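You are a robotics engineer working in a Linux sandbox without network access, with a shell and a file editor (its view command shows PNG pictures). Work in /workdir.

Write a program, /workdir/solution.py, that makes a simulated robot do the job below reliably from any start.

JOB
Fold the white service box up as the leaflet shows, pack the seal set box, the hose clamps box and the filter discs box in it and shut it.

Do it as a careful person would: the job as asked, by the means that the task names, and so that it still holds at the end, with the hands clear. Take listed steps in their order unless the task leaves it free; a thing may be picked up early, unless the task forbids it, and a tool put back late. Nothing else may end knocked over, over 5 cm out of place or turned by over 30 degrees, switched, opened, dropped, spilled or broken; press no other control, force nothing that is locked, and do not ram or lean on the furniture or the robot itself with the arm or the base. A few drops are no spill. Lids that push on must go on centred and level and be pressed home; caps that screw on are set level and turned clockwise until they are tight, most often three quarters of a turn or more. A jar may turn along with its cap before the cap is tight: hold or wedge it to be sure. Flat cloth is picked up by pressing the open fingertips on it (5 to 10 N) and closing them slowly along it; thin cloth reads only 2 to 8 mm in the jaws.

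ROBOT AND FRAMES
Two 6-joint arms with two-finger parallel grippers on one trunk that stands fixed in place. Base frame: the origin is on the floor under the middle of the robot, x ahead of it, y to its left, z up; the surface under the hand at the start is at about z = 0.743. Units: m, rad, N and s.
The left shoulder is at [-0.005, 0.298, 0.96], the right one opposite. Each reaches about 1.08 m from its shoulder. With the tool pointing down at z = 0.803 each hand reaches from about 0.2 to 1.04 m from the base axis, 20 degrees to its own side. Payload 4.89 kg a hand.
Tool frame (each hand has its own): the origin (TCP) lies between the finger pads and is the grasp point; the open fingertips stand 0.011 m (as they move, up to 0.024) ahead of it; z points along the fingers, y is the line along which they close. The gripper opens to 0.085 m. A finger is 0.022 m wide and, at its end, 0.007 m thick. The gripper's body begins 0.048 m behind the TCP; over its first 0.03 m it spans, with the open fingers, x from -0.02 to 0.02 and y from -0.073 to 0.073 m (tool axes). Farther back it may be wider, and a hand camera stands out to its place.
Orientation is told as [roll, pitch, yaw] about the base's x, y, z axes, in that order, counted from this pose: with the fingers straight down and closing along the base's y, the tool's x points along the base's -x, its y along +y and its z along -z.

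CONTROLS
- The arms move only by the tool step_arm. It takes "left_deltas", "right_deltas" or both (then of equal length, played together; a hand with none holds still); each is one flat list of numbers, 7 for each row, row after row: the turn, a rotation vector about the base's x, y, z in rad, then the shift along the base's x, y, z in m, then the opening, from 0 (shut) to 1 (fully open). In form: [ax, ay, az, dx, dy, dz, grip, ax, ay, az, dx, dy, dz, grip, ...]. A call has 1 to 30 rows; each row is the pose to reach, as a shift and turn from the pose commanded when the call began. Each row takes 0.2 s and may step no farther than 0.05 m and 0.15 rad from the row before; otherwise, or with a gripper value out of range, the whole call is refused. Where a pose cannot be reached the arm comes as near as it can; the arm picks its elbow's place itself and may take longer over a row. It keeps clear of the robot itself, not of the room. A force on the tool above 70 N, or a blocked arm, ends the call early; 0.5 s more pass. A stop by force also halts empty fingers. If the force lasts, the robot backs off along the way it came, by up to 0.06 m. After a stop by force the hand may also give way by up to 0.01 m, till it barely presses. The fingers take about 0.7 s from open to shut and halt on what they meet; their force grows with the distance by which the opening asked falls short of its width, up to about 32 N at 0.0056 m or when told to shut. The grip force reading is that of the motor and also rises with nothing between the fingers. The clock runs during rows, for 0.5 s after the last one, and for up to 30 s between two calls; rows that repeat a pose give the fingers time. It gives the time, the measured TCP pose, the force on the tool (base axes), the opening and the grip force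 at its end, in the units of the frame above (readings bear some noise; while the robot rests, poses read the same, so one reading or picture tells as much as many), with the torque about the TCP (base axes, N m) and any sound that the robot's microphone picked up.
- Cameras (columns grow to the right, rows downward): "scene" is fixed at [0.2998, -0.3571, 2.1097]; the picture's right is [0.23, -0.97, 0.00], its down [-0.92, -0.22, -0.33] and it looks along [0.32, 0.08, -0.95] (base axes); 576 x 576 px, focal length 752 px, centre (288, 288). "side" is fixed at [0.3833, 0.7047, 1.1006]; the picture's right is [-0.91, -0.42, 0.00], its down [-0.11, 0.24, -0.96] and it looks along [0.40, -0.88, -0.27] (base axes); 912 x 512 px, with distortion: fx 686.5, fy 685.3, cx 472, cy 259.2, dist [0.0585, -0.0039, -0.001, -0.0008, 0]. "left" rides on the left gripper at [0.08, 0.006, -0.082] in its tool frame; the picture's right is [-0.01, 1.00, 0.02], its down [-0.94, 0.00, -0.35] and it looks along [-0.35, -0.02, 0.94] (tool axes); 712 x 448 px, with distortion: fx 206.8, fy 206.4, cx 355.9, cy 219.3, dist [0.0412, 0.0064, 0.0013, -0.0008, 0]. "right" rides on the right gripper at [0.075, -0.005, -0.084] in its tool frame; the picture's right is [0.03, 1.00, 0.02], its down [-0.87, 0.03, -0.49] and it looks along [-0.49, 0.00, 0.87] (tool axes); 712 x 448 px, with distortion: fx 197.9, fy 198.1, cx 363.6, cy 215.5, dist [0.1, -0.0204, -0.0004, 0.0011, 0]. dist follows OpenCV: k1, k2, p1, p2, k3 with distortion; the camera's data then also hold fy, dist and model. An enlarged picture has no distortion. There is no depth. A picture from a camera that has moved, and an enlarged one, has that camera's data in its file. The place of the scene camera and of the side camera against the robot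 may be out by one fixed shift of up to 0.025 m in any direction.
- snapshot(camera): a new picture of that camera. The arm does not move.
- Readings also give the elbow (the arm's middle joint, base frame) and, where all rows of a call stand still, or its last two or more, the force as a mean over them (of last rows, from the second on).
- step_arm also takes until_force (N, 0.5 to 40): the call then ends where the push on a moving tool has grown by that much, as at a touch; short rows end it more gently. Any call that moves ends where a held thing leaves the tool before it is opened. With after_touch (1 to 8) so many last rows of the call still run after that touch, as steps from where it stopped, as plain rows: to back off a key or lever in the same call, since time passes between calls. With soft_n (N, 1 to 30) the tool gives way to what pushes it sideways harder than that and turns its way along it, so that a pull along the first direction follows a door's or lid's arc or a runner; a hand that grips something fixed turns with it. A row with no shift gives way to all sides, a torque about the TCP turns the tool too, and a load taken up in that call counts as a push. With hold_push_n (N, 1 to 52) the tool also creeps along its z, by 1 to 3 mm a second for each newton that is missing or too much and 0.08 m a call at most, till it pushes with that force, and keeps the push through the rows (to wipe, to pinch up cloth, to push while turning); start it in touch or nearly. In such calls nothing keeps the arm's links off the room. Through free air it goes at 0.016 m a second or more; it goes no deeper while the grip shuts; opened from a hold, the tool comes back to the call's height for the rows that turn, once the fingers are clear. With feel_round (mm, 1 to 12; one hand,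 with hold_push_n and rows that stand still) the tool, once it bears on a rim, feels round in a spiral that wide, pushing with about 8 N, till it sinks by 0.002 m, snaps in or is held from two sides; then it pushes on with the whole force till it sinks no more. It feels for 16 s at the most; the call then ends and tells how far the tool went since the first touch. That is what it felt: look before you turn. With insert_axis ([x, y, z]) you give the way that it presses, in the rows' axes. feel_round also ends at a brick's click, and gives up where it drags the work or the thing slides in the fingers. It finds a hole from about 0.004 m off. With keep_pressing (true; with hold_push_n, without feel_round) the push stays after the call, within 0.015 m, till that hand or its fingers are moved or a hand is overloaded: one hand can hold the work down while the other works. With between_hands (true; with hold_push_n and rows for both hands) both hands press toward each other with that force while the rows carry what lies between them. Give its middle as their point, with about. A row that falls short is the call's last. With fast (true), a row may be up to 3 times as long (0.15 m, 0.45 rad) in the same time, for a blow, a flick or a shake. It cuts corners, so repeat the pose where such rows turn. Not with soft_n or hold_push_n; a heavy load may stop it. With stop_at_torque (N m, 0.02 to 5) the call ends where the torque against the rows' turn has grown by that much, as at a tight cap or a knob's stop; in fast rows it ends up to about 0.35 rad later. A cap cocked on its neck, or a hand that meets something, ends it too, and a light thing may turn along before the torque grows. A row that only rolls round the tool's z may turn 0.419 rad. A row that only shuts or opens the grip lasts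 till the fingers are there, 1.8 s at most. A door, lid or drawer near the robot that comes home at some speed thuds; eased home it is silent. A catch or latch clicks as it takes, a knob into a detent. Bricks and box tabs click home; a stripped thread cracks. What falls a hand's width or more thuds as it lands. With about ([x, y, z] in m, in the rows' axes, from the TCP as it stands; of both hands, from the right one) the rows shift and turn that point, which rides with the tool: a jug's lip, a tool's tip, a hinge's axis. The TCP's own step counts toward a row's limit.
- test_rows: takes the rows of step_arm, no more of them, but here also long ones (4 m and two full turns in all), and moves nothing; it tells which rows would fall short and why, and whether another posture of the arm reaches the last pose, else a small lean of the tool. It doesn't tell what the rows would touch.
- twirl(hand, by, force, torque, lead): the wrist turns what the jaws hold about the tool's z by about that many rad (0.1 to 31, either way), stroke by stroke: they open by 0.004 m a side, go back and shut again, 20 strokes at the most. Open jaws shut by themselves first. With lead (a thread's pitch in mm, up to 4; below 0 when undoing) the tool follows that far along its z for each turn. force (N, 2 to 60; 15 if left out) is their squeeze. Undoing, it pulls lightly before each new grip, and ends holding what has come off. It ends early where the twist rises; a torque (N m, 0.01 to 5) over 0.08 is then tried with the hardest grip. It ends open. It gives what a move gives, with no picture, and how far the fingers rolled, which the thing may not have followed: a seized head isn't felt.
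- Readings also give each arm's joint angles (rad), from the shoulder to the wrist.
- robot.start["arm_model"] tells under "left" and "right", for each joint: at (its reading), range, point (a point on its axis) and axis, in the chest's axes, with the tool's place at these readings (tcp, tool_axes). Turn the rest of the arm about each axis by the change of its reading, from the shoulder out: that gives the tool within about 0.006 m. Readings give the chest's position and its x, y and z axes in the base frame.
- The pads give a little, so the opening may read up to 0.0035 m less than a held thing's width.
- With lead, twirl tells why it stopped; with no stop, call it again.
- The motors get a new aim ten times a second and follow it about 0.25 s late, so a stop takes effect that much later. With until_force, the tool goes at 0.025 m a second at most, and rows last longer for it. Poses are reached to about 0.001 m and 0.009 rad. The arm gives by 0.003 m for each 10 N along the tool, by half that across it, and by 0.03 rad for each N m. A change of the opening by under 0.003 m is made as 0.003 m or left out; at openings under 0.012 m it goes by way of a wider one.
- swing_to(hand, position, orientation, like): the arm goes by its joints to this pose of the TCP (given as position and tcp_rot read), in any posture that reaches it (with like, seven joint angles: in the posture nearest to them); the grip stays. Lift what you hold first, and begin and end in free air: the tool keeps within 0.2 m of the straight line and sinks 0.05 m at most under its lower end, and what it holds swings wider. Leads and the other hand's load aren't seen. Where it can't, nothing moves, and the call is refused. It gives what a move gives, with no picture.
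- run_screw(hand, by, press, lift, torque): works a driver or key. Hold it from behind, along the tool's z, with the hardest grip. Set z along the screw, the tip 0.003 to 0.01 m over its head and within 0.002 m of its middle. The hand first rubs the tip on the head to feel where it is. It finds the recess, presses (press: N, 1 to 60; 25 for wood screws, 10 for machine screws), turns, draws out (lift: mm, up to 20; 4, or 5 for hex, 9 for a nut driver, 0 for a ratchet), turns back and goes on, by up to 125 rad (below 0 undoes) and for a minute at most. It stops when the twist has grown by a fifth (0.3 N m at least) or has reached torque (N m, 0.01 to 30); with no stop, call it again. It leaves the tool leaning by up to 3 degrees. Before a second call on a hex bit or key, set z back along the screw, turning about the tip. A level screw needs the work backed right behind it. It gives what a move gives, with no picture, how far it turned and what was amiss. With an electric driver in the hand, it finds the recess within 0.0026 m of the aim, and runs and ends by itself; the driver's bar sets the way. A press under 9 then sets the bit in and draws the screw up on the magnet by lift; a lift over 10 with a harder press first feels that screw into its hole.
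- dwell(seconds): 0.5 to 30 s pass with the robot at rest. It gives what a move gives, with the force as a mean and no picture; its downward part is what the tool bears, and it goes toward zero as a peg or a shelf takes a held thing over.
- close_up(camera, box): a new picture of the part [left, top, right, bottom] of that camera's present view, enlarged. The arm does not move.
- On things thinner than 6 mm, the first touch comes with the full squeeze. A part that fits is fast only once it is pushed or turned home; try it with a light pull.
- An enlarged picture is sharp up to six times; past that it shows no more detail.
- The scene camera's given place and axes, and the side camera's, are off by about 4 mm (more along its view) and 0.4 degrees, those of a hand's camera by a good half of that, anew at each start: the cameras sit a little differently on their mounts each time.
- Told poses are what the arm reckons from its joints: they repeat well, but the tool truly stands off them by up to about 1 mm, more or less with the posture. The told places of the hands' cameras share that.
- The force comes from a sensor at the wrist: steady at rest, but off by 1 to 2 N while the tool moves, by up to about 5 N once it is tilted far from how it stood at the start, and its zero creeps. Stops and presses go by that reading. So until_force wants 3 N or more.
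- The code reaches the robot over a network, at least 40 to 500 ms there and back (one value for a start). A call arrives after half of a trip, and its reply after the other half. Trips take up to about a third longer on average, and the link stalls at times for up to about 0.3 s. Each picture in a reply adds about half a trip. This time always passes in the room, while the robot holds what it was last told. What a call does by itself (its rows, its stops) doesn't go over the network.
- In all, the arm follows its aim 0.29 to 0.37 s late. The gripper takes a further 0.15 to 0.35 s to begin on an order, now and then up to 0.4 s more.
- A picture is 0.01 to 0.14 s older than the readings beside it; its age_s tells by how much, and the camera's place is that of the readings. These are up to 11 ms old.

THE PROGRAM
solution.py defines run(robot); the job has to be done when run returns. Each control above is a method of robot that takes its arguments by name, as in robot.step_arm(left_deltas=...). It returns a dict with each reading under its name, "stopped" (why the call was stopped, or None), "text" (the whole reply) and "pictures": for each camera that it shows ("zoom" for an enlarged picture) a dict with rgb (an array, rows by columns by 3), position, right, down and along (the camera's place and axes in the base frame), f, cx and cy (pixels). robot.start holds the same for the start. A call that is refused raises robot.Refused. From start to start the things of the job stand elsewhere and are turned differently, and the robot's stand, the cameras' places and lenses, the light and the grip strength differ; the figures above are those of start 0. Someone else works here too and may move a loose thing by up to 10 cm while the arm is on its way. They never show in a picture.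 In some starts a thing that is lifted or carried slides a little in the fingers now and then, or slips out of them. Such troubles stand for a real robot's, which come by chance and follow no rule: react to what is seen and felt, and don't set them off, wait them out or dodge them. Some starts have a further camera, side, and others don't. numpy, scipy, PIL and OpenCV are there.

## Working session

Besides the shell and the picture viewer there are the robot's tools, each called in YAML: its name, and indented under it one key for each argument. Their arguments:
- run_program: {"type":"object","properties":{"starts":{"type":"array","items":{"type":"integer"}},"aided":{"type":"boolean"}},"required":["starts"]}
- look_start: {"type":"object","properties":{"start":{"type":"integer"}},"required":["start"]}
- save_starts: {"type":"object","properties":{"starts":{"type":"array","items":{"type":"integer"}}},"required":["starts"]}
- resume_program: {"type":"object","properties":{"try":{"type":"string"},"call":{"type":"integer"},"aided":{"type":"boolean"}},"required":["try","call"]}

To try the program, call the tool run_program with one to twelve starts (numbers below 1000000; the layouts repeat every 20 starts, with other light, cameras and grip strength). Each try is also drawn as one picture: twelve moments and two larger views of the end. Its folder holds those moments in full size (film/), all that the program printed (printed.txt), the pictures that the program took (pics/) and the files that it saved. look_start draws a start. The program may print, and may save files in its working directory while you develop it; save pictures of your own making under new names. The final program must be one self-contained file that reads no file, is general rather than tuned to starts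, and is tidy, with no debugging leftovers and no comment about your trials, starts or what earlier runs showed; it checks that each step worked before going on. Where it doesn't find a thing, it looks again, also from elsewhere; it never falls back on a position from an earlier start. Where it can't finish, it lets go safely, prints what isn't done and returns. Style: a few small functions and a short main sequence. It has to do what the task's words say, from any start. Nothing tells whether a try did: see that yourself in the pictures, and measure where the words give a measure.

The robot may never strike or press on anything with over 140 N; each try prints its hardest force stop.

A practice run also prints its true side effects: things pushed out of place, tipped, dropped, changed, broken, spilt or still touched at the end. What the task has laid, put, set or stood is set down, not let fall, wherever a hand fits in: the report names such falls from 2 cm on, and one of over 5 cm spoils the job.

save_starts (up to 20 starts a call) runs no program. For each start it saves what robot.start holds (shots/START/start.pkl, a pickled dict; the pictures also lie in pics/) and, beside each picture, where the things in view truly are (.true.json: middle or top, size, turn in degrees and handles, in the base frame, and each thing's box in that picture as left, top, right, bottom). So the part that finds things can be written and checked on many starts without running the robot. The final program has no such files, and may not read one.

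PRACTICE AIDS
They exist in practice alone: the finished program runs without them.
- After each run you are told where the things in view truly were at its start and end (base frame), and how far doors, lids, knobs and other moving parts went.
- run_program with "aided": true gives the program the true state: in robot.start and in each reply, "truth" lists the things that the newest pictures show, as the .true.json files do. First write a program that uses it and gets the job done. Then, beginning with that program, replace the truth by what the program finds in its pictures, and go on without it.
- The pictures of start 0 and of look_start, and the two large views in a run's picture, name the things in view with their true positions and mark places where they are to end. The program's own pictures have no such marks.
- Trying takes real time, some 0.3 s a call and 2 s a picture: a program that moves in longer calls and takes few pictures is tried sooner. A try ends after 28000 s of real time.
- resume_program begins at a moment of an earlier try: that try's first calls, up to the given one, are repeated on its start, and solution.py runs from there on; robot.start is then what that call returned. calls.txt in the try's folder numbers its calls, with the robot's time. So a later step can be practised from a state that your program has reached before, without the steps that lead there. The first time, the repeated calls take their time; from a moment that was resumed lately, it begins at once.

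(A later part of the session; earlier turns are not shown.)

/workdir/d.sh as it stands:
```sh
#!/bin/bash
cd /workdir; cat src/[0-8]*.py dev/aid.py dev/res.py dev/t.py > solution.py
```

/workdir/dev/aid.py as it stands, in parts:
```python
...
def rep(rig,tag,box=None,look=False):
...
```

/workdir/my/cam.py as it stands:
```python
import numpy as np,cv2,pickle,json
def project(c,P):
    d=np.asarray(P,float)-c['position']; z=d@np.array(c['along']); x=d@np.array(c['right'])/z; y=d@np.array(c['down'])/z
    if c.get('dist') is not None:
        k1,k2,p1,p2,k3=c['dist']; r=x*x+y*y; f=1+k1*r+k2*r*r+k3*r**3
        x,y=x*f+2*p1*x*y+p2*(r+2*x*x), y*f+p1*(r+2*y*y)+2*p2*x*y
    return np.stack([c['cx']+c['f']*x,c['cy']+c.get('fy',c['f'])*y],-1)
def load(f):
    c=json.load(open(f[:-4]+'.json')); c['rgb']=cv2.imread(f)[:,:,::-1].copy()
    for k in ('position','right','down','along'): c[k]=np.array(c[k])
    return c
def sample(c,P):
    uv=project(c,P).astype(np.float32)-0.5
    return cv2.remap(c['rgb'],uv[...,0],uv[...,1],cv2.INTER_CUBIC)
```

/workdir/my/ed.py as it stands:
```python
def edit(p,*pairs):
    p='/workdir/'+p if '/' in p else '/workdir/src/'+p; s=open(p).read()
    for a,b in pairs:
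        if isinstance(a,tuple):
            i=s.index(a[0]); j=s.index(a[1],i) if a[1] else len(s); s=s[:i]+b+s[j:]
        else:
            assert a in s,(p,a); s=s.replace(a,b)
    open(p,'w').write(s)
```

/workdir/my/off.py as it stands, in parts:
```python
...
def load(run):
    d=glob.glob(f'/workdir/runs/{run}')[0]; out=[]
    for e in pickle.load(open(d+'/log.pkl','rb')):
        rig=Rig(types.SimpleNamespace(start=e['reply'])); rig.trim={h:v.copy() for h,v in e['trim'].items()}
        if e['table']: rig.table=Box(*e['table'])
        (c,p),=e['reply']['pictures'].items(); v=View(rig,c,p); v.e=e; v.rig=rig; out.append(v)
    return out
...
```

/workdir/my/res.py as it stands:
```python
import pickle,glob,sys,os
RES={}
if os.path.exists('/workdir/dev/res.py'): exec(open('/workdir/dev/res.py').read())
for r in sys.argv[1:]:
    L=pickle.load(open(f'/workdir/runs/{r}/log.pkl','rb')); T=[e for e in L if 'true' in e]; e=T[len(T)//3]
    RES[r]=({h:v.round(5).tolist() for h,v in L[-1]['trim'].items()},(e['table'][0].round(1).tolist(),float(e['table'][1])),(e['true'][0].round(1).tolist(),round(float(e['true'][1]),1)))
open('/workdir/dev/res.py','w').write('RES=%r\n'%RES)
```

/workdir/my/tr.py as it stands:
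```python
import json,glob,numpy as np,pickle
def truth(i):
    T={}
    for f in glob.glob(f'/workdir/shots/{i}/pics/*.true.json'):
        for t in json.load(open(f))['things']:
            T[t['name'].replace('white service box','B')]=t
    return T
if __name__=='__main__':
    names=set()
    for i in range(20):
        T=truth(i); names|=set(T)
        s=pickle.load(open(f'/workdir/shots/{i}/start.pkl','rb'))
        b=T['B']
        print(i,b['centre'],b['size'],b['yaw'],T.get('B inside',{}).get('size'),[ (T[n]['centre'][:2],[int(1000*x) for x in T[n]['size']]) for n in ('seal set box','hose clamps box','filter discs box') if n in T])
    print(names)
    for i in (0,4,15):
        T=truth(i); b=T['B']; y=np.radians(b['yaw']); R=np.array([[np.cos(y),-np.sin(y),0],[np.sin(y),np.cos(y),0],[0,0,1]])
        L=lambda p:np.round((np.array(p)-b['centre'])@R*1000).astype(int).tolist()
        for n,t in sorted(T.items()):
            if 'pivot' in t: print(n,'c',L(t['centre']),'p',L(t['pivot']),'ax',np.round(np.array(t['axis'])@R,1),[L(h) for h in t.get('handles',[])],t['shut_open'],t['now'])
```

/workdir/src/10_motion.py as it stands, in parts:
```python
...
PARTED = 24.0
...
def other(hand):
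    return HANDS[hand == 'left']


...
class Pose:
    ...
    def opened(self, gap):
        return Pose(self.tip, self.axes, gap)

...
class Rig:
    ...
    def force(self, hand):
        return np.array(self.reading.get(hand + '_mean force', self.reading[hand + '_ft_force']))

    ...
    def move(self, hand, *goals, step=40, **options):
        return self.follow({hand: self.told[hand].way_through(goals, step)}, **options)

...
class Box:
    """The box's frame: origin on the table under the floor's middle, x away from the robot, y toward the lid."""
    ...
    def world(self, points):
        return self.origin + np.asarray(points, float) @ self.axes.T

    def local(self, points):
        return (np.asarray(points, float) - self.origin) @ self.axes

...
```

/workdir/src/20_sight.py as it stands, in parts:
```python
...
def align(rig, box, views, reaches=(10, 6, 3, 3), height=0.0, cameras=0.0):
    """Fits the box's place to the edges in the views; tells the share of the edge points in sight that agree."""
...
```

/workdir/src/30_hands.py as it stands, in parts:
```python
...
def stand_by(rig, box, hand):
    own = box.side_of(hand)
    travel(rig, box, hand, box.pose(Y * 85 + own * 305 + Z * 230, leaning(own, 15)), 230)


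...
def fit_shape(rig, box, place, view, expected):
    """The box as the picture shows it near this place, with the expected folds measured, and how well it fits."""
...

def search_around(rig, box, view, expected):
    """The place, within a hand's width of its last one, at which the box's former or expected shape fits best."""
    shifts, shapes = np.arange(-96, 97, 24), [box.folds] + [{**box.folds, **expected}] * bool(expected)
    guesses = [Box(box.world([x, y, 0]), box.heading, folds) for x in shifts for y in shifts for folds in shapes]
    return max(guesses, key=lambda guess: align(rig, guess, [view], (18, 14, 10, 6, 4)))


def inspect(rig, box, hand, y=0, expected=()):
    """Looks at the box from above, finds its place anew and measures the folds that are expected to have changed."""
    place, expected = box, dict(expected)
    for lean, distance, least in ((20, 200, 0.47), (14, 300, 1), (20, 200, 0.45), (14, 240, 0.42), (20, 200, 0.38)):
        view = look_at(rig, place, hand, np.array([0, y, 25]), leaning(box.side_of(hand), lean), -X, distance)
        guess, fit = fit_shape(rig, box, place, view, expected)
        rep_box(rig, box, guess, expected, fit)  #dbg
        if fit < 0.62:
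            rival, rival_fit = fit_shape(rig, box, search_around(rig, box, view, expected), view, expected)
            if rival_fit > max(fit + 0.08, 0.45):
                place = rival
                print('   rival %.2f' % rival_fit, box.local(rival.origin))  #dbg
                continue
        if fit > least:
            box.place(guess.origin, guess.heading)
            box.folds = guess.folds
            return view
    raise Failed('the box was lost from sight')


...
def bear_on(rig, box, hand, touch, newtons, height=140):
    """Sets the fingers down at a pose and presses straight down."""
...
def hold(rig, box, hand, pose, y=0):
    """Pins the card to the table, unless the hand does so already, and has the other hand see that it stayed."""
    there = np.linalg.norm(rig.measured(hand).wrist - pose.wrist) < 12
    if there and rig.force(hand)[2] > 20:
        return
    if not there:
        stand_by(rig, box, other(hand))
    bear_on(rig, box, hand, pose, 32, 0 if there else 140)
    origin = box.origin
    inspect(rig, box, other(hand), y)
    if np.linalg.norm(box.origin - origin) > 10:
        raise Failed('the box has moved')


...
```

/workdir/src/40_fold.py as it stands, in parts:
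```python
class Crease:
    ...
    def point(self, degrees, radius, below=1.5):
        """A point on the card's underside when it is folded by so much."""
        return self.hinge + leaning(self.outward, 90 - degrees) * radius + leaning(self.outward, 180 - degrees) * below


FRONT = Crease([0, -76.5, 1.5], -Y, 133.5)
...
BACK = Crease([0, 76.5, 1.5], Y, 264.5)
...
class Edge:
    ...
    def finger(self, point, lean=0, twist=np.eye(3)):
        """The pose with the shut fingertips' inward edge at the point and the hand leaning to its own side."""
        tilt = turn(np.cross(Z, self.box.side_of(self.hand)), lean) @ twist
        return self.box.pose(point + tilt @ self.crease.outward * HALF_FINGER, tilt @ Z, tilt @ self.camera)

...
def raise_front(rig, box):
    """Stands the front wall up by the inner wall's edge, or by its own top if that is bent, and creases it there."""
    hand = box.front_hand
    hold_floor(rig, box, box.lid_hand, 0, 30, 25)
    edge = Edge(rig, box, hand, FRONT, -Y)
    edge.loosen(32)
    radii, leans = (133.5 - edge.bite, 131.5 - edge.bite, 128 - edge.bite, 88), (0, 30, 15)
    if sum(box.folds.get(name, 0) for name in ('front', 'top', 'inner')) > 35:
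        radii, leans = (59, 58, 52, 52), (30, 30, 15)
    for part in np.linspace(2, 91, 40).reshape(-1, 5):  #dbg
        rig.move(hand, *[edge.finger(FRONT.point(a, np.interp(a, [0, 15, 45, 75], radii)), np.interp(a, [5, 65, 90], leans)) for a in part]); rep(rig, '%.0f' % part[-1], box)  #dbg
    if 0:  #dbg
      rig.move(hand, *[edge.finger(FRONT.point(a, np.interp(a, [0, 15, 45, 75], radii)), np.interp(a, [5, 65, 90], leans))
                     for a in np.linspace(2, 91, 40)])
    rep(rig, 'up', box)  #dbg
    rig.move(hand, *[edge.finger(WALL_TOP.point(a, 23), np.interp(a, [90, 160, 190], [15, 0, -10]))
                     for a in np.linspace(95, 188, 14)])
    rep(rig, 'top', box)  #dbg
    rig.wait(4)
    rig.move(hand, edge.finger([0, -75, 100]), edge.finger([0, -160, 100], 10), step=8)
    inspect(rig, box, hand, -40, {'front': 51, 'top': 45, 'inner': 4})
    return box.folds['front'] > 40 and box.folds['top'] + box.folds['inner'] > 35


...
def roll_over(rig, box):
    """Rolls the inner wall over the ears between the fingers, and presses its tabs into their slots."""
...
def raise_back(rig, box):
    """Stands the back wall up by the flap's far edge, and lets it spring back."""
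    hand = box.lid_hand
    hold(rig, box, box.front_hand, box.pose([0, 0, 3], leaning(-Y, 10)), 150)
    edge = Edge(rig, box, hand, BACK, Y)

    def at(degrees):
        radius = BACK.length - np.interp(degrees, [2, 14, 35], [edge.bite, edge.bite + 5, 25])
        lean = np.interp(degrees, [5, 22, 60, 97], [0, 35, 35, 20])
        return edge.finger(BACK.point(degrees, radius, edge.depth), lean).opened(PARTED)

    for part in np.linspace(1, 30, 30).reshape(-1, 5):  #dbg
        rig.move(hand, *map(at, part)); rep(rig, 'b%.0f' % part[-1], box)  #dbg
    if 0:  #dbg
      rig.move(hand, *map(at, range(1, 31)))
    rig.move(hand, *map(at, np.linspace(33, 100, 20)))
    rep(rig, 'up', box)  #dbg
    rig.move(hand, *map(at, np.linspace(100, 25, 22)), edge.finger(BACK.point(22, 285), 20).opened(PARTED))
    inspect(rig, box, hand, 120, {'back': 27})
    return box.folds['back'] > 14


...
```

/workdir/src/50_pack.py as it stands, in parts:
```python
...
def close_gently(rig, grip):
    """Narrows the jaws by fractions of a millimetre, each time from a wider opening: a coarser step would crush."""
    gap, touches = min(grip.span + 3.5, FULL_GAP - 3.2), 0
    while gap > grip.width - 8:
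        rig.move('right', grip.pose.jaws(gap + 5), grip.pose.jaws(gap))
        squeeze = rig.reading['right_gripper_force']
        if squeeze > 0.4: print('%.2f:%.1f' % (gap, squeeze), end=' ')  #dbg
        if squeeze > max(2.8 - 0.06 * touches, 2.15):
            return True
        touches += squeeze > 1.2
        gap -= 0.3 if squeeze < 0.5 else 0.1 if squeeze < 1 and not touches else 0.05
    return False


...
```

```bash
cd /workdir && grep -v '^ *$' runs/078_start48/printed.txt | awk '/^\[238\]/{f=1} f' | sed 's/B=.*//; s/; the commanded pose.*//' | cut -c1-230 | head -40; grep -n "look fit" runs/078_start48/printed.txt | sed -n 14,18p | cut -c1-100;  grep -n "look fit" runs/078_start41/printed.txt | sed -n 14,18p | cut -c1-100
```

```text
[238] look fit 0.80 moved [ 0.2 -3. ] err [ 0.2 -0.2] -0.0 floor 1/0 back 24/22 lid 5/8 wing1 98/95 wing-1 94/95
[241] look fit 0.62 moved [-1.6  0.5] err [-1.3  0.4] -0.3
[245] seal s [-2.1  2.1 -0.2  0.6 -3.3] [ 1.   0.2 -0.3 -0.   0. ] lean 35 skew 0 cost 27 27
51.32:0.9 50.92:0.8 50.82:1.7 50.77:0.6 50.72:0.9 50.67:2.1 50.62:1.9 50.57:2.3 50.52:2.0 50.47:1.9    ! 273 stopped in row 2 (right hand): the held thing left the tool
50.12:2.2 50.07:2.1 50.02:4.2    grip 52.0 50.0 0.0515 4.2
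   put True -2.0 [-0.8 -0.1  0.1] 3.8
[284] look fit 0.67 moved [0.8 0.2] err [-0.6  0.6] -0.1
[288] seal s [-0.5  1.5 -0.1  1.1 -1.2] [-1.1  0.7 -0.2 -1.5 -0.2] lean 0 skew 0 cost 0 0
51.38:0.8 51.28:1.1 50.93:1.3 50.88:0.6 50.83:1.9 50.78:1.1 50.73:1.1 50.68:2.1 50.63:2.1 50.58:2.7    grip 51.8 50.6 0.0515 2.7
   still 0.63 [0.2 0.7 0. ]
   put True -0.1 [0.1 0.  1.5] 2.3
[329] look fit 0.66 moved [-1.9 -0.2] err [-1.3  0.2] -0.4 ('seal', [-50.0, 3.0, 12.0], 90)
[332] look fit 0.66 moved [0.3 0.1] err [-0.9  0.3] -0.2 ('seal', [-50.0, 3.0, 12.0], 90)
[336] hose c [ 0.1  1.1 -0.7  4.3  3. ] [-0.1 -1.   0.1  1.5  0.9] lean 25 skew 0 cost 25 25
46.29:0.5 42.89:1.8 42.84:1.2 42.79:1.8 42.74:2.6 42.69:2.2 42.64:1.8 42.59:1.6 42.54:1.8 42.49:1.3 42.44:2.0 42.39:2.0 42.34:2.6    grip 44.9 42.3 0.0437 2.6
   put True -2.0 [-0.2 -0.6 -0.6] 2.0
[377] look fit 0.66 moved [-0.2  0.2] err [-1.1  0.5] -0.3 ('seal', [-50.0, 3.0, 12.0], 90)
[381] hose c [0.3 0.4 0.2 3.8 3.1] [-1.6  0.6 -0.1  1.3  1. ] lean 0 skew 0 cost 0 0
43.69:0.5 42.99:1.5 42.64:1.9 42.59:1.5 42.54:2.0 42.49:1.4 42.44:1.4 42.39:1.9 42.34:2.1 42.29:2.3    ! 413 stopped in row 2 (right hand): the held thing left the tool
42.24:2.8    grip 45.0 42.2 0.0437 2.8
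   still 0.68 [2.  0.1 0. ]
   put True 0.0 [ 0.3 -0.6  1.6] 3.2
[427] look fit 0.62 moved [0.6 1.3] err [-0.8  0.4] -0.3 ('seal', [-50.0, 2.0, 12.0], 90) ('hose', [27.0, 35.0, 12.0], -1)
[430] look fit 0.64 moved [-0.5  0.1] err [-1.3  0.4] -0.4 ('seal', [-50.0, 2.0, 12.0], 90) ('hose', [27.0, 35.0, 12.0], -1)
[434] filter [-0.1 -0.9 -0.9  2.8  0.4] [ 1.  -1.  -0.2  1.9  0.5] lean 0 skew 0 cost 0 0
47.81:0.6 46.81:1.7 46.76:0.9 46.71:1.8 46.66:2.3 46.61:1.8 46.56:2.2 46.51:1.8 46.46:2.1 46.41:1.6 46.36:2.2 46.31:2.3    grip 48.5 46.3 0.0476 2.3
   still 0.66 [ 1.4 -0.4  0. ]
   put True -0.7 [0.1 0.2 1.5] 2.2
[476] look fit 0.66 moved [ 0.5 -0.2] err [-0.8  0.2] -0.3 ('seal', [-50.0, 2.0, 12.0], 90) ('hose', [27.0, 35.0, 12.0], -1) ('filt', [23.0, -24.0, 12.0], -91)
[480] look fit 0.79 moved [ 1.4 -0.7] err [ 0.6 -0.5] -0.1 ('seal', [-50.0, 2.0, 12.0], 90) ('hose', [27.0, 35.0, 12.0], -1) ('filt', [23.0, -24.0, 12.0], -91)
   still 0.72 [-1.   1.2  0. ]
[489] up t=1274 FL [-4.2 -0.9  2.2] FR [-2.7 -1.2 19.8] bw=84 lid=19 
[491] 135 t=1280 FL [-4.3 -0.5  5.1] FR [ 0.8 -2.5  5.7] bw=90 lid=40 flap=62 
[492] pinned t=1284 FL [-4.5 -1.5 18.5] FR [ 1.6 -2.3  4.7] lid=59
[494] tuck t=1292 FL [-4.3  1.7 19.1] FR [-0.2 -3.3  1.9] bw=89 lid=60 flap=109
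[495] in t=1297 FL [-3.7  0.6 19.2] FR [ 0.4 -2.1  1.2] bw=90 lid=77 flap=99
[499] down t=1307 FL [-2.8 -0.2 16.7] FR [ 0.7 -0.6  2. ] lid=93 flap=87
   slope -3.0 0.9830082
The box is folded, packed and shut.
[512] END t=1340 FL [-1.9 -2.4  0.8] FR [ 0.5 -0.2  1.4] ebL=91 ebR=91 bw=88 lid=94 flap=86
53:[159] look fit 0.79 moved [ 1.5 -1.1] err [-0.1  1. ] 0.1 front 90/90 top 95/90 inner 91/89
54:[166] look fit 0.95 moved [ 0.3 -1. ] err [ 0.1 -0.3] 0.1
64:[181] look fit 0.60 moved [ 1.1 -0.7] err [0.7 1.1] -0.1 back 35/27
65:[190] look fit 0.80 moved [-1.3  0.8] err [ 0.4 -0.1] 0.0 back 1/-5
70:[204] look fit 0.77 moved [-0.  -0.1] err [ 0.4 -0.2] 0.1 wing1 98/95
53:[150] look fit 0.86 moved [ 1.4 -0.1] err [-0.2  0.3] -0.2 front 90/90 top 95/90 inner 91/90
54:[156] look fit 0.99 moved [ 0.2 -0.3] err [-0.1 -0. ] 0.0
64:[171] look fit 0.91 moved [ 0.5 -0.7] err [ 0.3 -0.6] 0.2 back 31/32
65:[180] look fit 0.80 moved [0.2 1.4] err [0.4 0.3] 0.2 back 2/-0
70:[194] look fit 0.81 moved [0.6 0.2] err [0.9 0.5] 0.2 wing1 99/96
```

```bash
cd /workdir && cat > my/state.py <<'E'
# python3 my/state.py run n [run n ...] -> writes dev/res.py with STATE keyed by left position
import pickle,sys
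S={}
for run,n in zip(sys.argv[1::2],sys.argv[2::2]):
    for e in pickle.load(open(f'/workdir/runs/{run}/log.pkl','rb')):
        if e['n']==int(n):
            S[round(e['reply']['clock'])]=({k:v.round(5).tolist() for k,v in e['trim'].items()},(e['table'][0].round(2).tolist(),float(e['table'][1])),(e['est'][0].round(2).tolist(),round(float(e['est'][1]),3),{k:round(float(v)) for k,v in e['est'][2].items()}))
open('/workdir/dev/res.py','w').write('STATE=%r\n'%S+'''
def restore(rig):
    trim,table,box=STATE[min(STATE,key=lambda t:abs(t-rig.reading['clock']))]
    rig.trim={k:np.array(v) for k,v in trim.items()}; rig.table=Box(*table)
    return Box(*box)
''')
print(list(S))
E
python3 my/state.py 078_start48 166 078_start41 156 070_start48 137
cat > /tmp/e.py <<'E'
import sys; sys.path.insert(0,'my')
from ed import edit
edit('40_fold.py',("[2, 14, 35], [edge.bite, edge.bite + 5, 25]","[5, 14, 30, 45], [edge.bite, edge.bite + 3.5, edge.bite + 10, 25]"))
edit('50_pack.py',("        gap -= 0.3 if squeeze < 0.5 else","        gap -= 0.3 if squeeze < 0.5 and not rig.reading['stopped'] else"))
E
python3 /tmp/e.py; cat > dev/t.py <<'E'
def trial(rig):
    box=restore(rig)
    print((raise_back if box.folds['front']>80 else raise_front)(rig,box))
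    if box.folds['front']<80: print(roll_over(rig,box))
E
./d.sh
```

```text
[500, 450, 412]
```

resume_program:
  try: "078_start48"
  call: 166
  aided: true

```text
start 48: the program ran to its end; ended at 549 s after 17 calls; force stops 0; side effects: kit pack is still touched; picture: runs/079_start48/film.png
truly, at the start (base frame, m): white service box middle [0.539, 0.133, 0.749], turned -5.0 degrees; seal set box middle [0.786, -0.253, 0.756], turned -58.0 degrees; white service box inside top [0.539, 0.135, 0.75], turned -5.0 degrees; hose clamps box middle [0.549, -0.241, 0.756], turned -34.0 degrees; filter discs box middle [0.758, -0.083, 0.756], turned 95.0 degrees; white service box back wall middle [0.549, 0.242, 0.749], turned to -0.0 degrees (shut 90.0, open 0.0); white service box right back ear middle [0.672, 0.224, 0.749], turned to 0.0 degrees (shut 90.0, open 0.0); white service box right side middle [0.663, 0.122, 0.749], turned to -0.0 degrees (shut 90.0, open 0.0); white service box lid middle [0.558, 0.346, 0.749], turned to -0.0 degrees (shut 90.0, open 0.0); white service box left back ear middle [0.425, 0.247, 0.749], turned to 0.0 degrees (shut 90.0, open 0.0); white service box left side middle [0.415, 0.145, 0.749], turned to -0.0 degrees (shut 90.0, open 0.0); white service box right lid wing middle [0.67, 0.339, 0.749], turned to 0.0 degrees (shut 90.0, open 0.0); white service box inner wall middle [0.523, -0.046, 0.749], turned to -0.0 degrees (shut 90.0, open 0.0); white service box front wall middle [0.529, 0.025, 0.749], turned to -0.0 degrees (shut 90.0, open 0.0); white service box left lid wing middle [0.448, 0.359, 0.749], turned to 0.0 degrees (shut 90.0, open 0.0); white service box right front ear middle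 [0.653, 0.02, 0.749], turned to -0.0 degrees (shut 90.0, open 0.0)
truly, at the end (base frame, m): white service box middle [0.574, 0.139, 0.749], turned 10.0 degrees; seal set box middle [0.786, -0.253, 0.756], turned -58.0 degrees; white service box inside top [0.573, 0.14, 0.75], turned 10.0 degrees; hose clamps box middle [0.549, -0.241, 0.756], turned -34.0 degrees; filter discs box middle [0.758, -0.083, 0.756], turned 95.0 degrees; white service box inner wall middle [0.585, 0.07, 0.782], turned to 89.3 degrees (shut 90.0, open 0.0); white service box front wall middle [0.587, 0.063, 0.781], turned to 89.6 degrees (shut 90.0, open 0.0); white service box wall top middle [0.586, 0.066, 0.814], turned to 90.1 degrees (shut 90.0, open 0.0); white service box right side middle [0.664, 0.154, 0.781], turned to 90.2 degrees (shut 90.0, open 0.0); white service box left side middle [0.484, 0.123, 0.781], turned to 90.4 degrees (shut 90.0, open 0.0); white service box right front ear middle [0.647, 0.077, 0.781], turned to 89.6 degrees (shut 90.0, open 0.0); white service box left front ear middle [0.525, 0.056, 0.781], turned to 89.6 degrees (shut 90.0, open 0.0); white service box right back ear middle [0.623, 0.219, 0.781], turned to 94.0 degrees (shut 90.0, open 0.0); white service box left back ear middle [0.501, 0.199, 0.781], turned to 93.4 degrees (shut 90.0, open 0.0); white service box lid flap middle [0.529, 0.399, 0.887], turned to 1.4 degrees (shut 90.0, open 0.0); white service box back wall middle [0.556, 0.244, 0.762], turned to 23.3 degrees (shut 90.0, open 0.0)
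truly, parts that move: white service box back wall turns from 90 (shut) to 0 (open) degrees: -0 at the start, -0 to 66.8 on the way, 23.3 at the end; white service box right back ear turns from 90 (shut) to 0 (open) degrees: 0 at the start, -39.5 to 161.3 on the way, 94 at the end; white service box right side turns from 90 (shut) to 0 (open) degrees: -0 at the start, -0 to 149.9 on the way, 90.2 at the end; white service box lid turns from 90 (shut) to 0 (open) degrees: -0 at the start, -0 to -0 on the way, -0 at the end; white service box left back ear turns from 90 (shut) to 0 (open) degrees: 0 at the start, -45.7 to 160.3 on the way, 93.4 at the end; white service box left side turns from 90 (shut) to 0 (open) degrees: -0 at the start, -0 to 151.5 on the way, 90.4 at the end; white service box right lid wing turns from 90 (shut) to 0 (open) degrees: 0 at the start, 0 to 0 on the way, 0 at the end; white service box inner wall turns from 90 (shut) to 0 (open) degrees: -0 at the start, -0 to 109.1 on the way, 89.3 at the end
```

resume_program:
  try: "070_start48"
  call: 137
  aided: true

```text
start 48: the program ran to its end; ended at 520 s after 39 calls; force stops 0; side effects: kit pack is still touched; picture: runs/080_start48/film.png
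truly, at the start (base frame, m): white service box middle [0.539, 0.133, 0.749], turned -5.0 degrees; seal set box middle [0.786, -0.253, 0.756], turned -58.0 degrees; white service box inside top [0.539, 0.135, 0.75], turned -5.0 degrees; hose clamps box middle [0.549, -0.241, 0.756], turned -34.0 degrees; filter discs box middle [0.758, -0.083, 0.756], turned 95.0 degrees; white service box back wall middle [0.549, 0.242, 0.749], turned to -0.0 degrees (shut 90.0, open 0.0); white service box right back ear middle [0.672, 0.224, 0.749], turned to 0.0 degrees (shut 90.0, open 0.0); white service box right side middle [0.663, 0.122, 0.749], turned to -0.0 degrees (shut 90.0, open 0.0); white service box lid middle [0.558, 0.346, 0.749], turned to -0.0 degrees (shut 90.0, open 0.0); white service box left back ear middle [0.425, 0.247, 0.749], turned to 0.0 degrees (shut 90.0, open 0.0); white service box left side middle [0.415, 0.145, 0.749], turned to -0.0 degrees (shut 90.0, open 0.0); white service box right lid wing middle [0.67, 0.339, 0.749], turned to 0.0 degrees (shut 90.0, open 0.0); white service box inner wall middle [0.523, -0.046, 0.749], turned to -0.0 degrees (shut 90.0, open 0.0); white service box front wall middle [0.529, 0.025, 0.749], turned to -0.0 degrees (shut 90.0, open 0.0); white service box left lid wing middle [0.448, 0.359, 0.749], turned to 0.0 degrees (shut 90.0, open 0.0); white service box right front ear middle [0.653, 0.02, 0.749], turned to -0.0 degrees (shut 90.0, open 0.0)
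truly, at the end (base frame, m): white service box middle [0.57, 0.141, 0.749], turned 10.0 degrees; seal set box middle [0.786, -0.253, 0.756], turned -58.0 degrees; white service box inside top [0.57, 0.142, 0.75], turned 10.0 degrees; hose clamps box middle [0.549, -0.241, 0.756], turned -34.0 degrees; filter discs box middle [0.758, -0.083, 0.756], turned 95.0 degrees; white service box right back ear middle [0.62, 0.222, 0.781], turned to 93.2 degrees (shut 90.0, open 0.0); white service box left back ear middle [0.497, 0.201, 0.781], turned to 93.3 degrees (shut 90.0, open 0.0); white service box back wall middle [0.552, 0.248, 0.749], turned to 0.0 degrees (shut 90.0, open 0.0); white service box right side middle [0.661, 0.156, 0.781], turned to 90.1 degrees (shut 90.0, open 0.0); white service box left side middle [0.48, 0.125, 0.781], turned to 90.1 degrees (shut 90.0, open 0.0); white service box inner wall middle [0.582, 0.072, 0.782], turned to 89.8 degrees (shut 90.0, open 0.0); white service box front wall middle [0.583, 0.065, 0.781], turned to 89.6 degrees (shut 90.0, open 0.0); white service box wall top middle [0.583, 0.068, 0.814], turned to 89.6 degrees (shut 90.0, open 0.0); white service box right front ear middle [0.644, 0.079, 0.781], turned to 89.6 degrees (shut 90.0, open 0.0); white service box left front ear middle [0.522, 0.058, 0.781], turned to 89.6 degrees (shut 90.0, open 0.0); white service box lid middle [0.535, 0.351, 0.749], turned to -0.0 degrees (shut 90.0, open 0.0)
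truly, parts that move: white service box back wall turns from 90 (shut) to 0 (open) degrees: -0 at the start, -0 to -0 on the way, 0 at the end; white service box right back ear turns from 90 (shut) to 0 (open) degrees: 0 at the start, -40.1 to 160.1 on the way, 93.2 at the end; white service box right side turns from 90 (shut) to 0 (open) degrees: -0 at the start, -0 to 150.1 on the way, 90.1 at the end; white service box lid turns from 90 (shut) to 0 (open) degrees: -0 at the start, -0 to -0 on the way, -0 at the end; white service box left back ear turns from 90 (shut) to 0 (open) degrees: 0 at the start, -41.8 to 160 on the way, 93.3 at the end; white service box left side turns from 90 (shut) to 0 (open) degrees: -0 at the start, -0 to 150.5 on the way, 90.1 at the end; white service box right lid wing turns from 90 (shut) to 0 (open) degrees: 0 at the start, 0 to 0 on the way, 0 at the end; white service box inner wall turns from 90 (shut) to 0 (open) degrees: -0 at the start, -1.6 to 109.7 on the way, 89.8 at the end
```

```bash
cd /workdir && for d in $(ls -d runs/* | tail -2); do echo == $d; grep -v '^ *$' $d/printed.txt | sed 's/B=.*//; s/; the commanded pose.*//' | cut -c1-150; done
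```

```text
== runs/079_start48
   push -2.2 3.0 [-1.7  8.7  3.7]
[6] walked t=515 FL [-0.3  6.6  0. ] FR [-2.6 -3.5 30.7] sL=90 sR=90 efL=90 efR=90 ebL=94 ebR=94 fw=90 wt=90 iw=89 
[7] b5 t=517 FL [1.2 3.8 0. ] FR [-2.9 -3.1 30.6] bw=3
[8] b10 t=519 FL [ 0.1  4.2 -0.2] FR [-2.7 -3.3 30.3] bw=5 flap=2
[9] b15 t=521 FL [-1.7  2.7  0.7] FR [-3.  -3.  30.7] bw=7 flap=3
[10] b20 t=523 FL [-1.2  2.9  1.1] FR [-2.7 -3.3 30.4] bw=9 flap=4
[11] b25 t=525 FL [-2.6  1.6  0.8] FR [-3.  -3.  30.6] bw=12 flap=5
[12] b30 t=527 FL [-1.6  0.6  0.5] FR [-2.8 -3.4 30.4] bw=14
[13] up t=532 FL [-1.8 -0.6  0.6] FR [-2.5 -3.1 30.7] bw=67 flap=4
[16] look fit 0.61 moved [ 0.7 -0.6] err [0.4 1.8] -0.4 back 33/23
True
[17] END t=542 FL [-1.1 -2.1 -0.2] FR [-1.8 -3.  30.6] ebL=93 bw=23 flap=1 
== runs/080_start48
   push -0.8 11.0 [-1.2 -2.3  4.3]
[8] walked t=430 FL [-2.2 -0.3 32. ] FR [-0.4 -0.   0.2] sL=88 sR=88 efL=94 efR=93 ebL=93 ebR=93 fw=14 wt=48 
[10] first t=439 FL [-2.1 -0.4 31.9] FR [-0.4  0.4  0.2] 
[13] 11 t=448 FL [-1.8 -0.6 31.6] FR [ 1.8 -6.1  2.3] fw=17 wt=49 iw=1
[14] 23 t=450 FL [-2.3 -0.4 31.7] FR [ 0.9 -6.1  1. ] fw=26
[15] 34 t=452 FL [-2.1  0.1 31.6] FR [ 0.7 -6.6  1.7] fw=37 wt=48
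[16] 45 t=454 FL [-1.9 -0.3 31.6] FR [ 1.1 -4.1  0.7] fw=47
[17] 57 t=456 FL [-2.2 -0.5 31.8] FR [ 2.  -3.3  0.4] fw=56
[18] 68 t=458 FL [-1.8 -0.3 31.9] FR [-1.2 -2.9  0.3] fw=68
[19] 80 t=460 FL [-2.  -0.4 32.5] FR [ 0.2 -3.1  0.2] fw=79
[20] 91 t=462 FL [-2.   0.  31.7] FR [-0.8 -3.9  0.2] fw=90
[20] up t=462 FL [-2.   0.  31.7] FR [-0.8 -3.9  0.2] 
[21] top t=466 FL [-2.5 -0.1 31.8] FR [-1.8 -0.7  5.7] sL=90 sR=90 fw=85 wt=92 iw=8
[25] look fit 0.74 moved [-0.4 -0.4] err [-0.8  0.5] -0.1 front 48/45 top 44/52 inner 4/2
True
[27] level t=488 FL [-2.1 -0.4 31.5] FR [ 0.6 -2.3  2. ] sL=89 sR=89 efR=94 fw=90 wt=83 iw=6
[28] 250 t=494 FL [-2.2 -0.8 31.9] FR [-1.   1.8  2.1] sL=90 sR=90 efL=91 efR=91 wt=98 iw=61
[29] 10 t=500 FL [-3.  -2.8 32.3] FR [-0.4  3.3 -6.4] efL=90 efR=90 wt=70 iw=108 
[30] shut 9.1 t=501 FL [-3.  -2.3 32.2] FR [-0.9  0.5 -7.5] iw=110
   ! 34 heard: click, click
[36] pressed t=515 FL [-0.7 -2.4 30.6] FR [-2.5  0.1 26.3] wt=90 iw=90 
[38] look fit 0.81 moved [ 1.3 -0.2] err [0.5 1.2] 0.2 front 90/90 top 95/90 inner 90/90
True
[39] END t=520 FL [-1.6 -2.3 31.8] FR [0.1 0.  0.6] 
```

```bash
cd /workdir && cat > /tmp/e.py <<'E'
import sys; sys.path.insert(0,'my')
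from ed import edit
edit('40_fold.py',("[5, 14, 30, 45], [edge.bite, edge.bite + 3.5, edge.bite + 10, 25]","[4, 14, 32, 58, 68], [edge.bite, edge.bite + 4, 20, 20, 90]"),
("np.linspace(33, 100, 20)","np.linspace(32, 97, 30)"),("np.linspace(100, 25, 22)","np.linspace(97, 25, 26)"),
("    rig.move(hand, *map(at, np.linspace(32, 97, 30)))\n","""    for part in np.linspace(32, 97, 30).reshape(-1, 6):  #dbg
        rig.move(hand, *map(at, part)); rep(rig, 'b%.0f' % part[-1], box)  #dbg
    if 0:  #dbg
      rig.move(hand, *map(at, np.linspace(32, 97, 30)))
"""))
E
python3 /tmp/e.py; ./d.sh
```

```text
(no output)
```

resume_program:
  try: "078_start48"
  call: 166
  aided: true

```text
start 48: the program ran to its end; ended at 555 s after 20 calls; force stops 0; side effects: kit pack is still touched; picture: runs/081_start48/film.png
truly, at the start (base frame, m): white service box middle [0.539, 0.133, 0.749], turned -5.0 degrees; seal set box middle [0.786, -0.253, 0.756], turned -58.0 degrees; white service box inside top [0.539, 0.135, 0.75], turned -5.0 degrees; hose clamps box middle [0.549, -0.241, 0.756], turned -34.0 degrees; filter discs box middle [0.758, -0.083, 0.756], turned 95.0 degrees; white service box back wall middle [0.549, 0.242, 0.749], turned to -0.0 degrees (shut 90.0, open 0.0); white service box right back ear middle [0.672, 0.224, 0.749], turned to 0.0 degrees (shut 90.0, open 0.0); white service box right side middle [0.663, 0.122, 0.749], turned to -0.0 degrees (shut 90.0, open 0.0); white service box lid middle [0.558, 0.346, 0.749], turned to -0.0 degrees (shut 90.0, open 0.0); white service box left back ear middle [0.425, 0.247, 0.749], turned to 0.0 degrees (shut 90.0, open 0.0); white service box left side middle [0.415,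 0.145, 0.749], turned to -0.0 degrees (shut 90.0, open 0.0); white service box right lid wing middle [0.67, 0.339, 0.749], turned to 0.0 degrees (shut 90.0, open 0.0); white service box inner wall middle [0.523, -0.046, 0.749], turned to -0.0 degrees (shut 90.0, open 0.0); white service box front wall middle [0.529, 0.025, 0.749], turned to -0.0 degrees (shut 90.0, open 0.0); white service box left lid wing middle [0.448, 0.359, 0.749], turned to 0.0 degrees (shut 90.0, open 0.0); white service box right front ear middle [0.653, 0.02, 0.749], turned to -0.0 degrees (shut 90.0, open 0.0)
truly, at the end (base frame, m): white service box middle [0.574, 0.138, 0.749], turned 10.0 degrees; seal set box middle [0.786, -0.253, 0.756], turned -58.0 degrees; white service box inside top [0.573, 0.14, 0.75], turned 10.0 degrees; hose clamps box middle [0.549, -0.241, 0.756], turned -34.0 degrees; filter discs box middle [0.758, -0.083, 0.756], turned 95.0 degrees; white service box inner wall middle [0.585, 0.07, 0.782], turned to 89.3 degrees (shut 90.0, open 0.0); white service box front wall middle [0.587, 0.063, 0.781], turned to 89.6 degrees (shut 90.0, open 0.0); white service box wall top middle [0.586, 0.066, 0.814], turned to 90.1 degrees (shut 90.0, open 0.0); white service box right side middle [0.664, 0.154, 0.781], turned to 90.2 degrees (shut 90.0, open 0.0); white service box left side middle [0.484, 0.123, 0.781], turned to 90.4 degrees (shut 90.0, open 0.0); white service box right front ear middle [0.647, 0.077, 0.781], turned to 89.6 degrees (shut 90.0, open 0.0); white service box left front ear middle [0.525, 0.056, 0.781], turned to 89.6 degrees (shut 90.0, open 0.0); white service box lid flap middle [0.532, 0.384, 0.896], turned to 1.4 degrees (shut 90.0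, open 0.0); white service box right back ear middle [0.623, 0.219, 0.781], turned to 94.0 degrees (shut 90.0, open 0.0); white service box left back ear middle [0.501, 0.198, 0.781], turned to 93.4 degrees (shut 90.0, open 0.0); white service box back wall middle [0.555, 0.245, 0.757], turned to 14.6 degrees (shut 90.0, open 0.0)
truly, parts that move: white service box back wall turns from 90 (shut) to 0 (open) degrees: -0 at the start, -0 to 36.1 on the way, 14.6 at the end; white service box right back ear turns from 90 (shut) to 0 (open) degrees: 0 at the start, 0 to 94 on the way, 94 at the end; white service box right side turns from 90 (shut) to 0 (open) degrees: -0 at the start, -0 to 90.2 on the way, 90.2 at the end; white service box lid turns from 90 (shut) to 0 (open) degrees: -0 at the start, -0 to 72.5 on the way, 72.5 at the end; white service box left back ear turns from 90 (shut) to 0 (open) degrees: 0 at the start, 0 to 93.5 on the way, 93.4 at the end; white service box left side turns from 90 (shut) to 0 (open) degrees: -0 at the start, -0 to 90.4 on the way, 90.4 at the end; white service box right lid wing turns from 90 (shut) to 0 (open) degrees: 0 at the start, 0 to 0 on the way, 0 at the end; white service box inner wall turns from 90 (shut) to 0 (open) degrees: -0 at the start, -0 to 89.3 on the way, 89.3 at the end
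```

```bash
cd /workdir && for d in $(ls -d runs/* | tail -1); do echo == $d; grep -v '^ *$' $d/printed.txt | sed 's/B=.*//; s/; the commanded pose.*//' | cut -c1-150; done
```

```text
== runs/081_start48
   push -1.8 3.0 [0.5 9.5 3.3]
[5] walked t=514 FL [ 0.3  7.3 -0.5] FR [-2.9 -3.7 30.7] sL=90 sR=90 efL=90 efR=90 ebL=94 ebR=94 fw=90 wt=90 iw=89 
[6] b5 t=516 FL [1.4 5.8 0.6] FR [-2.9 -3.5 30.7] bw=3
[7] b10 t=518 FL [-0.6  4.   0.6] FR [-2.9 -3.5 30.7] bw=4 flap=2
[8] b15 t=520 FL [0.1 3.5 0.4] FR [-3.1 -3.7 30.9] bw=6 flap=4
[9] b20 t=522 FL [-3.7  4.1  2.4] FR [-3.  -3.8 30.7] flap=8
[10] b25 t=523 FL [-3.8  1.2  1.2] FR [-2.8 -3.6 30.8] bw=10 flap=7
[11] b30 t=525 FL [-2.5  0.4  0.4] FR [-2.9 -3.9 31. ] bw=12 flap=6
[12] b43 t=528 FL [-3.2 -1.7 -1. ] FR [-2.5 -3.3 30.3] bw=23 flap=5
[13] b57 t=530 FL [-2.4 -0.3  0.9] FR [-2.4 -2.9 30.4] bw=36 
[14] b70 t=532 FL [-3.3 -0.3  2.6] FR [-2.3 -3.2 30.6] lid=71 flap=2
[15] b84 t=534 FL [-1.8 -1.2  0.5] FR [-2.4 -3.5 30.9] lid=72
[16] b97 t=536 FL [-2.  -1.   0.2] FR [-2.3 -3.1 30.7] 
[16] up t=536 FL [-2.  -1.   0.2] FR [-2.3 -3.1 30.7] 
[19] look fit 0.52 moved [ 1.  -0.9] err [ 0.5 -8.2] -0.1 back 25/15
True
[20] END t=547 FL [-1.7 -1.5  0.1] FR [-1.7 -3.2 30.6] ebL=93 bw=15 flap=1
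```

```bash
cd /workdir && cat > /tmp/e.py <<'E'
import sys; sys.path.insert(0,'my')
from ed import edit
edit('40_fold.py',
(("        radius = BACK.length","    inspect(rig, box, hand, 120"),'''        radius = BACK.length - np.interp(degrees, [4, 14, 30], [edge.bite, edge.bite + 3.5, edge.bite + 13])
        lean = np.interp(degrees, [5, 22, 60, 100], [0, 35, 35, 20])
        return edge.finger(BACK.point(degrees, radius, edge.depth), lean).opened(PARTED)

    rig.move(hand, *map(at, range(1, 31)))
    rep(rig, 'b30', box)  #dbg
    rig.move(hand, *map(at, np.linspace(33, 100, 24)))
    rep(rig, 'up', box)  #dbg
    rig.move(hand, *map(at, np.linspace(100, 25, 24)), edge.finger(BACK.point(22, 285), 20).opened(PARTED))
'''),
(("    for part in np.linspace(2, 91, 40)","    rep(rig, 'up', box)"),'''    at = lambda a: edge.finger(FRONT.point(a, np.interp(a, [0, 15, 45, 75], radii)), np.interp(a, [5, 65, 90], leans))
    rig.move(hand, *map(at, np.linspace(2, 91, 40)))
'''))
E
python3 /tmp/e.py; ./d.sh; grep -n "if 0" src/*
```

```text
(no output)
```

resume_program:
  try: "078_start48"
  call: 166
  aided: true

```text
start 48: the program ran to its end; ended at 538 s after 11 calls; force stops 0; side effects: kit pack is still touched; picture: runs/082_start48/film.png
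truly, at the start (base frame, m): white service box middle [0.539, 0.133, 0.749], turned -5.0 degrees; seal set box middle [0.786, -0.253, 0.756], turned -58.0 degrees; white service box inside top [0.539, 0.135, 0.75], turned -5.0 degrees; hose clamps box middle [0.549, -0.241, 0.756], turned -34.0 degrees; filter discs box middle [0.758, -0.083, 0.756], turned 95.0 degrees; white service box back wall middle [0.549, 0.242, 0.749], turned to -0.0 degrees (shut 90.0, open 0.0); white service box right back ear middle [0.672, 0.224, 0.749], turned to 0.0 degrees (shut 90.0, open 0.0); white service box right side middle [0.663, 0.122, 0.749], turned to -0.0 degrees (shut 90.0, open 0.0); white service box lid middle [0.558, 0.346, 0.749], turned to -0.0 degrees (shut 90.0, open 0.0); white service box left back ear middle [0.425, 0.247, 0.749], turned to 0.0 degrees (shut 90.0, open 0.0); white service box left side middle [0.415, 0.145, 0.749], turned to -0.0 degrees (shut 90.0, open 0.0); white service box right lid wing middle [0.67, 0.339, 0.749], turned to 0.0 degrees (shut 90.0, open 0.0); white service box inner wall middle [0.523, -0.046, 0.749], turned to -0.0 degrees (shut 90.0, open 0.0); white service box front wall middle [0.529, 0.025, 0.749], turned to -0.0 degrees (shut 90.0, open 0.0); white service box left lid wing middle [0.448, 0.359, 0.749], turned to 0.0 degrees (shut 90.0, open 0.0); white service box right front ear middle [0.653, 0.02, 0.749], turned to -0.0 degrees (shut 90.0, open 0.0)
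truly, at the end (base frame, m): white service box middle [0.574, 0.138, 0.749], turned 10.0 degrees; seal set box middle [0.786, -0.253, 0.756], turned -58.0 degrees; white service box inside top [0.573, 0.14, 0.75], turned 10.0 degrees; hose clamps box middle [0.549, -0.241, 0.756], turned -34.0 degrees; filter discs box middle [0.758, -0.083, 0.756], turned 95.0 degrees; white service box inner wall middle [0.585, 0.07, 0.782], turned to 89.3 degrees (shut 90.0, open 0.0); white service box front wall middle [0.587, 0.063, 0.781], turned to 89.6 degrees (shut 90.0, open 0.0); white service box wall top middle [0.586, 0.066, 0.814], turned to 90.1 degrees (shut 90.0, open 0.0); white service box right side middle [0.664, 0.154, 0.781], turned to 90.2 degrees (shut 90.0, open 0.0); white service box left side middle [0.484, 0.123, 0.781], turned to 90.4 degrees (shut 90.0, open 0.0); white service box right front ear middle [0.647, 0.077, 0.781], turned to 89.6 degrees (shut 90.0, open 0.0); white service box left front ear middle [0.525, 0.056, 0.781], turned to 89.6 degrees (shut 90.0, open 0.0); white service box right back ear middle [0.623, 0.219, 0.781], turned to 94.0 degrees (shut 90.0, open 0.0); white service box left back ear middle [0.501, 0.198, 0.781], turned to 93.5 degrees (shut 90.0, open 0.0); white service box back wall middle [0.556, 0.242, 0.765], turned to 30.2 degrees (shut 90.0, open 0.0); white service box lid flap middle [0.528, 0.402, 0.886], turned to 1.4 degrees (shut 90.0, open 0.0)
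truly, parts that move: white service box back wall turns from 90 (shut) to 0 (open) degrees: -0 at the start, -0 to 84.4 on the way, 30.2 at the end; white service box right back ear turns from 90 (shut) to 0 (open) degrees: 0 at the start, 0 to 94 on the way, 94 at the end; white service box right side turns from 90 (shut) to 0 (open) degrees: -0 at the start, -0 to 90.2 on the way, 90.2 at the end; white service box lid turns from 90 (shut) to 0 (open) degrees: -0 at the start, -0 to -0 on the way, -0 at the end; white service box left back ear turns from 90 (shut) to 0 (open) degrees: 0 at the start, 0 to 93.5 on the way, 93.5 at the end; white service box left side turns from 90 (shut) to 0 (open) degrees: -0 at the start, -0 to 90.4 on the way, 90.4 at the end; white service box right lid wing turns from 90 (shut) to 0 (open) degrees: 0 at the start, 0 to 0 on the way, 0 at the end; white service box inner wall turns from 90 (shut) to 0 (open) degrees: -0 at the start, -0 to 89.3 on the way, 89.3 at the end
```

```bash
cd /workdir && for d in $(ls -d runs/* | tail -1); do echo == $d; grep -v '^ *$' $d/printed.txt | sed 's/B=.*//; s/; the commanded pose.*//' | cut -c1-150; done
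cat > my/lost.py <<'E'
from off import *
for v in load('076_start41'):
    e=v.e
    if e['n'] in (50,52,63,65):
        o,h,f,ex=e['prior']; box=Box(o,h,f); t=Box(*e['true'])
        expected={k:{'side':88,'ear':-22}[k[0]] for k in ex}
        g=Box(*e['true']); print(e['n'],'true fit %.2f'%align(v.rig,g,[v],(6,3,3)))
        for name,folds in (('former',f),('exp',{**f,**expected}),('half',{**f,**{k:(f.get(k,0)+a)/2 for k,a in expected.items()}})):
            g=Box(t.origin,t.heading,folds); print('   ',name,'%.2f'%align(v.rig,g,[v],(18,14,10,6,4)),t.local(g.origin),round(g.heading-t.heading,1))
        t0=time.time(); r=search_around(v.rig,box,v,expected); print('    found',t.local(r.origin),round(r.heading-t.heading,1),'%.2f'%fit_shape(v.rig,box,r,v,expected)[1],'%.1fs'%(time.time()-t0))
E
python3 my/lost.py
```

```text
== runs/082_start48
   push -1.8 3.0 [0.5 9.5 3.3]
[5] walked t=514 FL [ 0.3  7.3 -0.5] FR [-2.9 -3.7 30.7] sL=90 sR=90 efL=90 efR=90 ebL=94 ebR=94 fw=90 wt=90 iw=89 
[6] b30 t=521 FL [-3.4 -0.  -0.4] FR [-2.6 -3.6 30.6] bw=13 flap=6
[7] up t=526 FL [-2.1 -1.6  0.1] FR [-2.4 -3.1 30.6] bw=84 flap=4
[10] look fit 0.70 moved [ 1.1 -1.1] err [0.7 0.2] 0.1 back 35/30
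True
[11] END t=537 FL [-1.4 -1.9  0.7] FR [-1.9 -3.2 30.7] bw=30 flap=1 
50 true fit 0.81
    former 0.77 [-0.5 -0.6  0. ] -0.1
    exp 0.63 [-0.2 -0.6  0. ] -0.1
    half 0.63 [-0.1 -0.7  0. ] -0.1
    found [71.6  4.5 -0.3] 5.0 0.32 8.5s
52 true fit 0.80
    former 0.61 [-0.2 -0.2  0. ] -0.1
    exp 0.60 [-0.2 -0.2  0. ] -0.1
    half 0.61 [-0.2 -0.3  0. ] -0.1
    found [-10.   72.8  -0.3] 4.4 0.36 8.1s
63 true fit 0.83
    former 0.75 [-0.5 -0.2  0. ] -0.1
    exp 0.75 [-0.5 -0.2  0. ] -0.1
    half 0.75 [-0.5 -0.2  0. ] -0.1
    found [70.1 30.1 -0.3] 5.0 0.30 4.2s
65 true fit 0.80
    former 0.61 [-0.6 -0.1  0. ] -0.1
    exp 0.61 [-0.6 -0.1  0. ] -0.1
    half 0.61 [-0.6 -0.1  0. ] -0.1
    found [-10.7  72.8  -0.3] 4.6 0.32 3.8s
```

```bash
cd /workdir && cat > /tmp/e.py <<'E'
import sys; sys.path.insert(0,'my')
from ed import edit
edit('30_hands.py',
(("def search_around","def inspect"),'''def search_around(rig, box, view, expected, turns):
    """The place, within a hand's width of its last one, at which the box's former or expected shape fits best."""
    shifts, shapes = np.arange(-96, 97, 24), [box.folds] + [{**box.folds, **expected}] * bool(expected)
    guesses = [Box(box.world([x, y, 0]), box.heading + angle, folds)
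               for x, y, angle, folds in product(shifts, shifts, turns, shapes)]
    return max(guesses, key=lambda guess: align(rig, guess, [view], (18, 14, 10, 6, 4)))


'''),
("            rival, rival_fit = fit_shape(rig, box, search_around(rig, box, view, expected), view, expected)",
"            turns = (0,) if fit > 0.47 else (-20, -10, 0, 10, 20)\n            rival, rival_fit = fit_shape(rig, box, search_around(rig, box, view, expected, turns), view, expected)"),
('''    if there and rig.force(hand)[2] > 20:
        return
    if not there:
        stand_by(rig, box, other(hand))
    bear_on(rig, box, hand, pose, 32, 0 if there else 140)
''','''    if not there:
        stand_by(rig, box, other(hand))
    if not there or rig.force(hand)[2] < 20:
        bear_on(rig, box, hand, pose, 32, 0 if there else 140)
'''))
E
python3 /tmp/e.py; sed -i 's/search_around(v.rig,box,v,expected)/search_around(v.rig,box,v,expected,(-20,-10,0,10,20))/; /for name,folds/,+1d' my/lost.py; python3 my/lost.py; echo trial=None > dev/t.py; ./d.sh
```

```text
50 true fit 0.81
    found [-0.6 -0.6 -0.3] -0.1 0.81 46.6s
52 true fit 0.80
    found [-0.2 -0.2 -0.3] -0.1 0.79 44.3s
63 true fit 0.83
    found [-0.6 -0.2 -0.3] -0.1 0.77 24.7s
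65 true fit 0.80
    found [-0.6 -0.  -0.3] -0.1 0.63 23.9s
```

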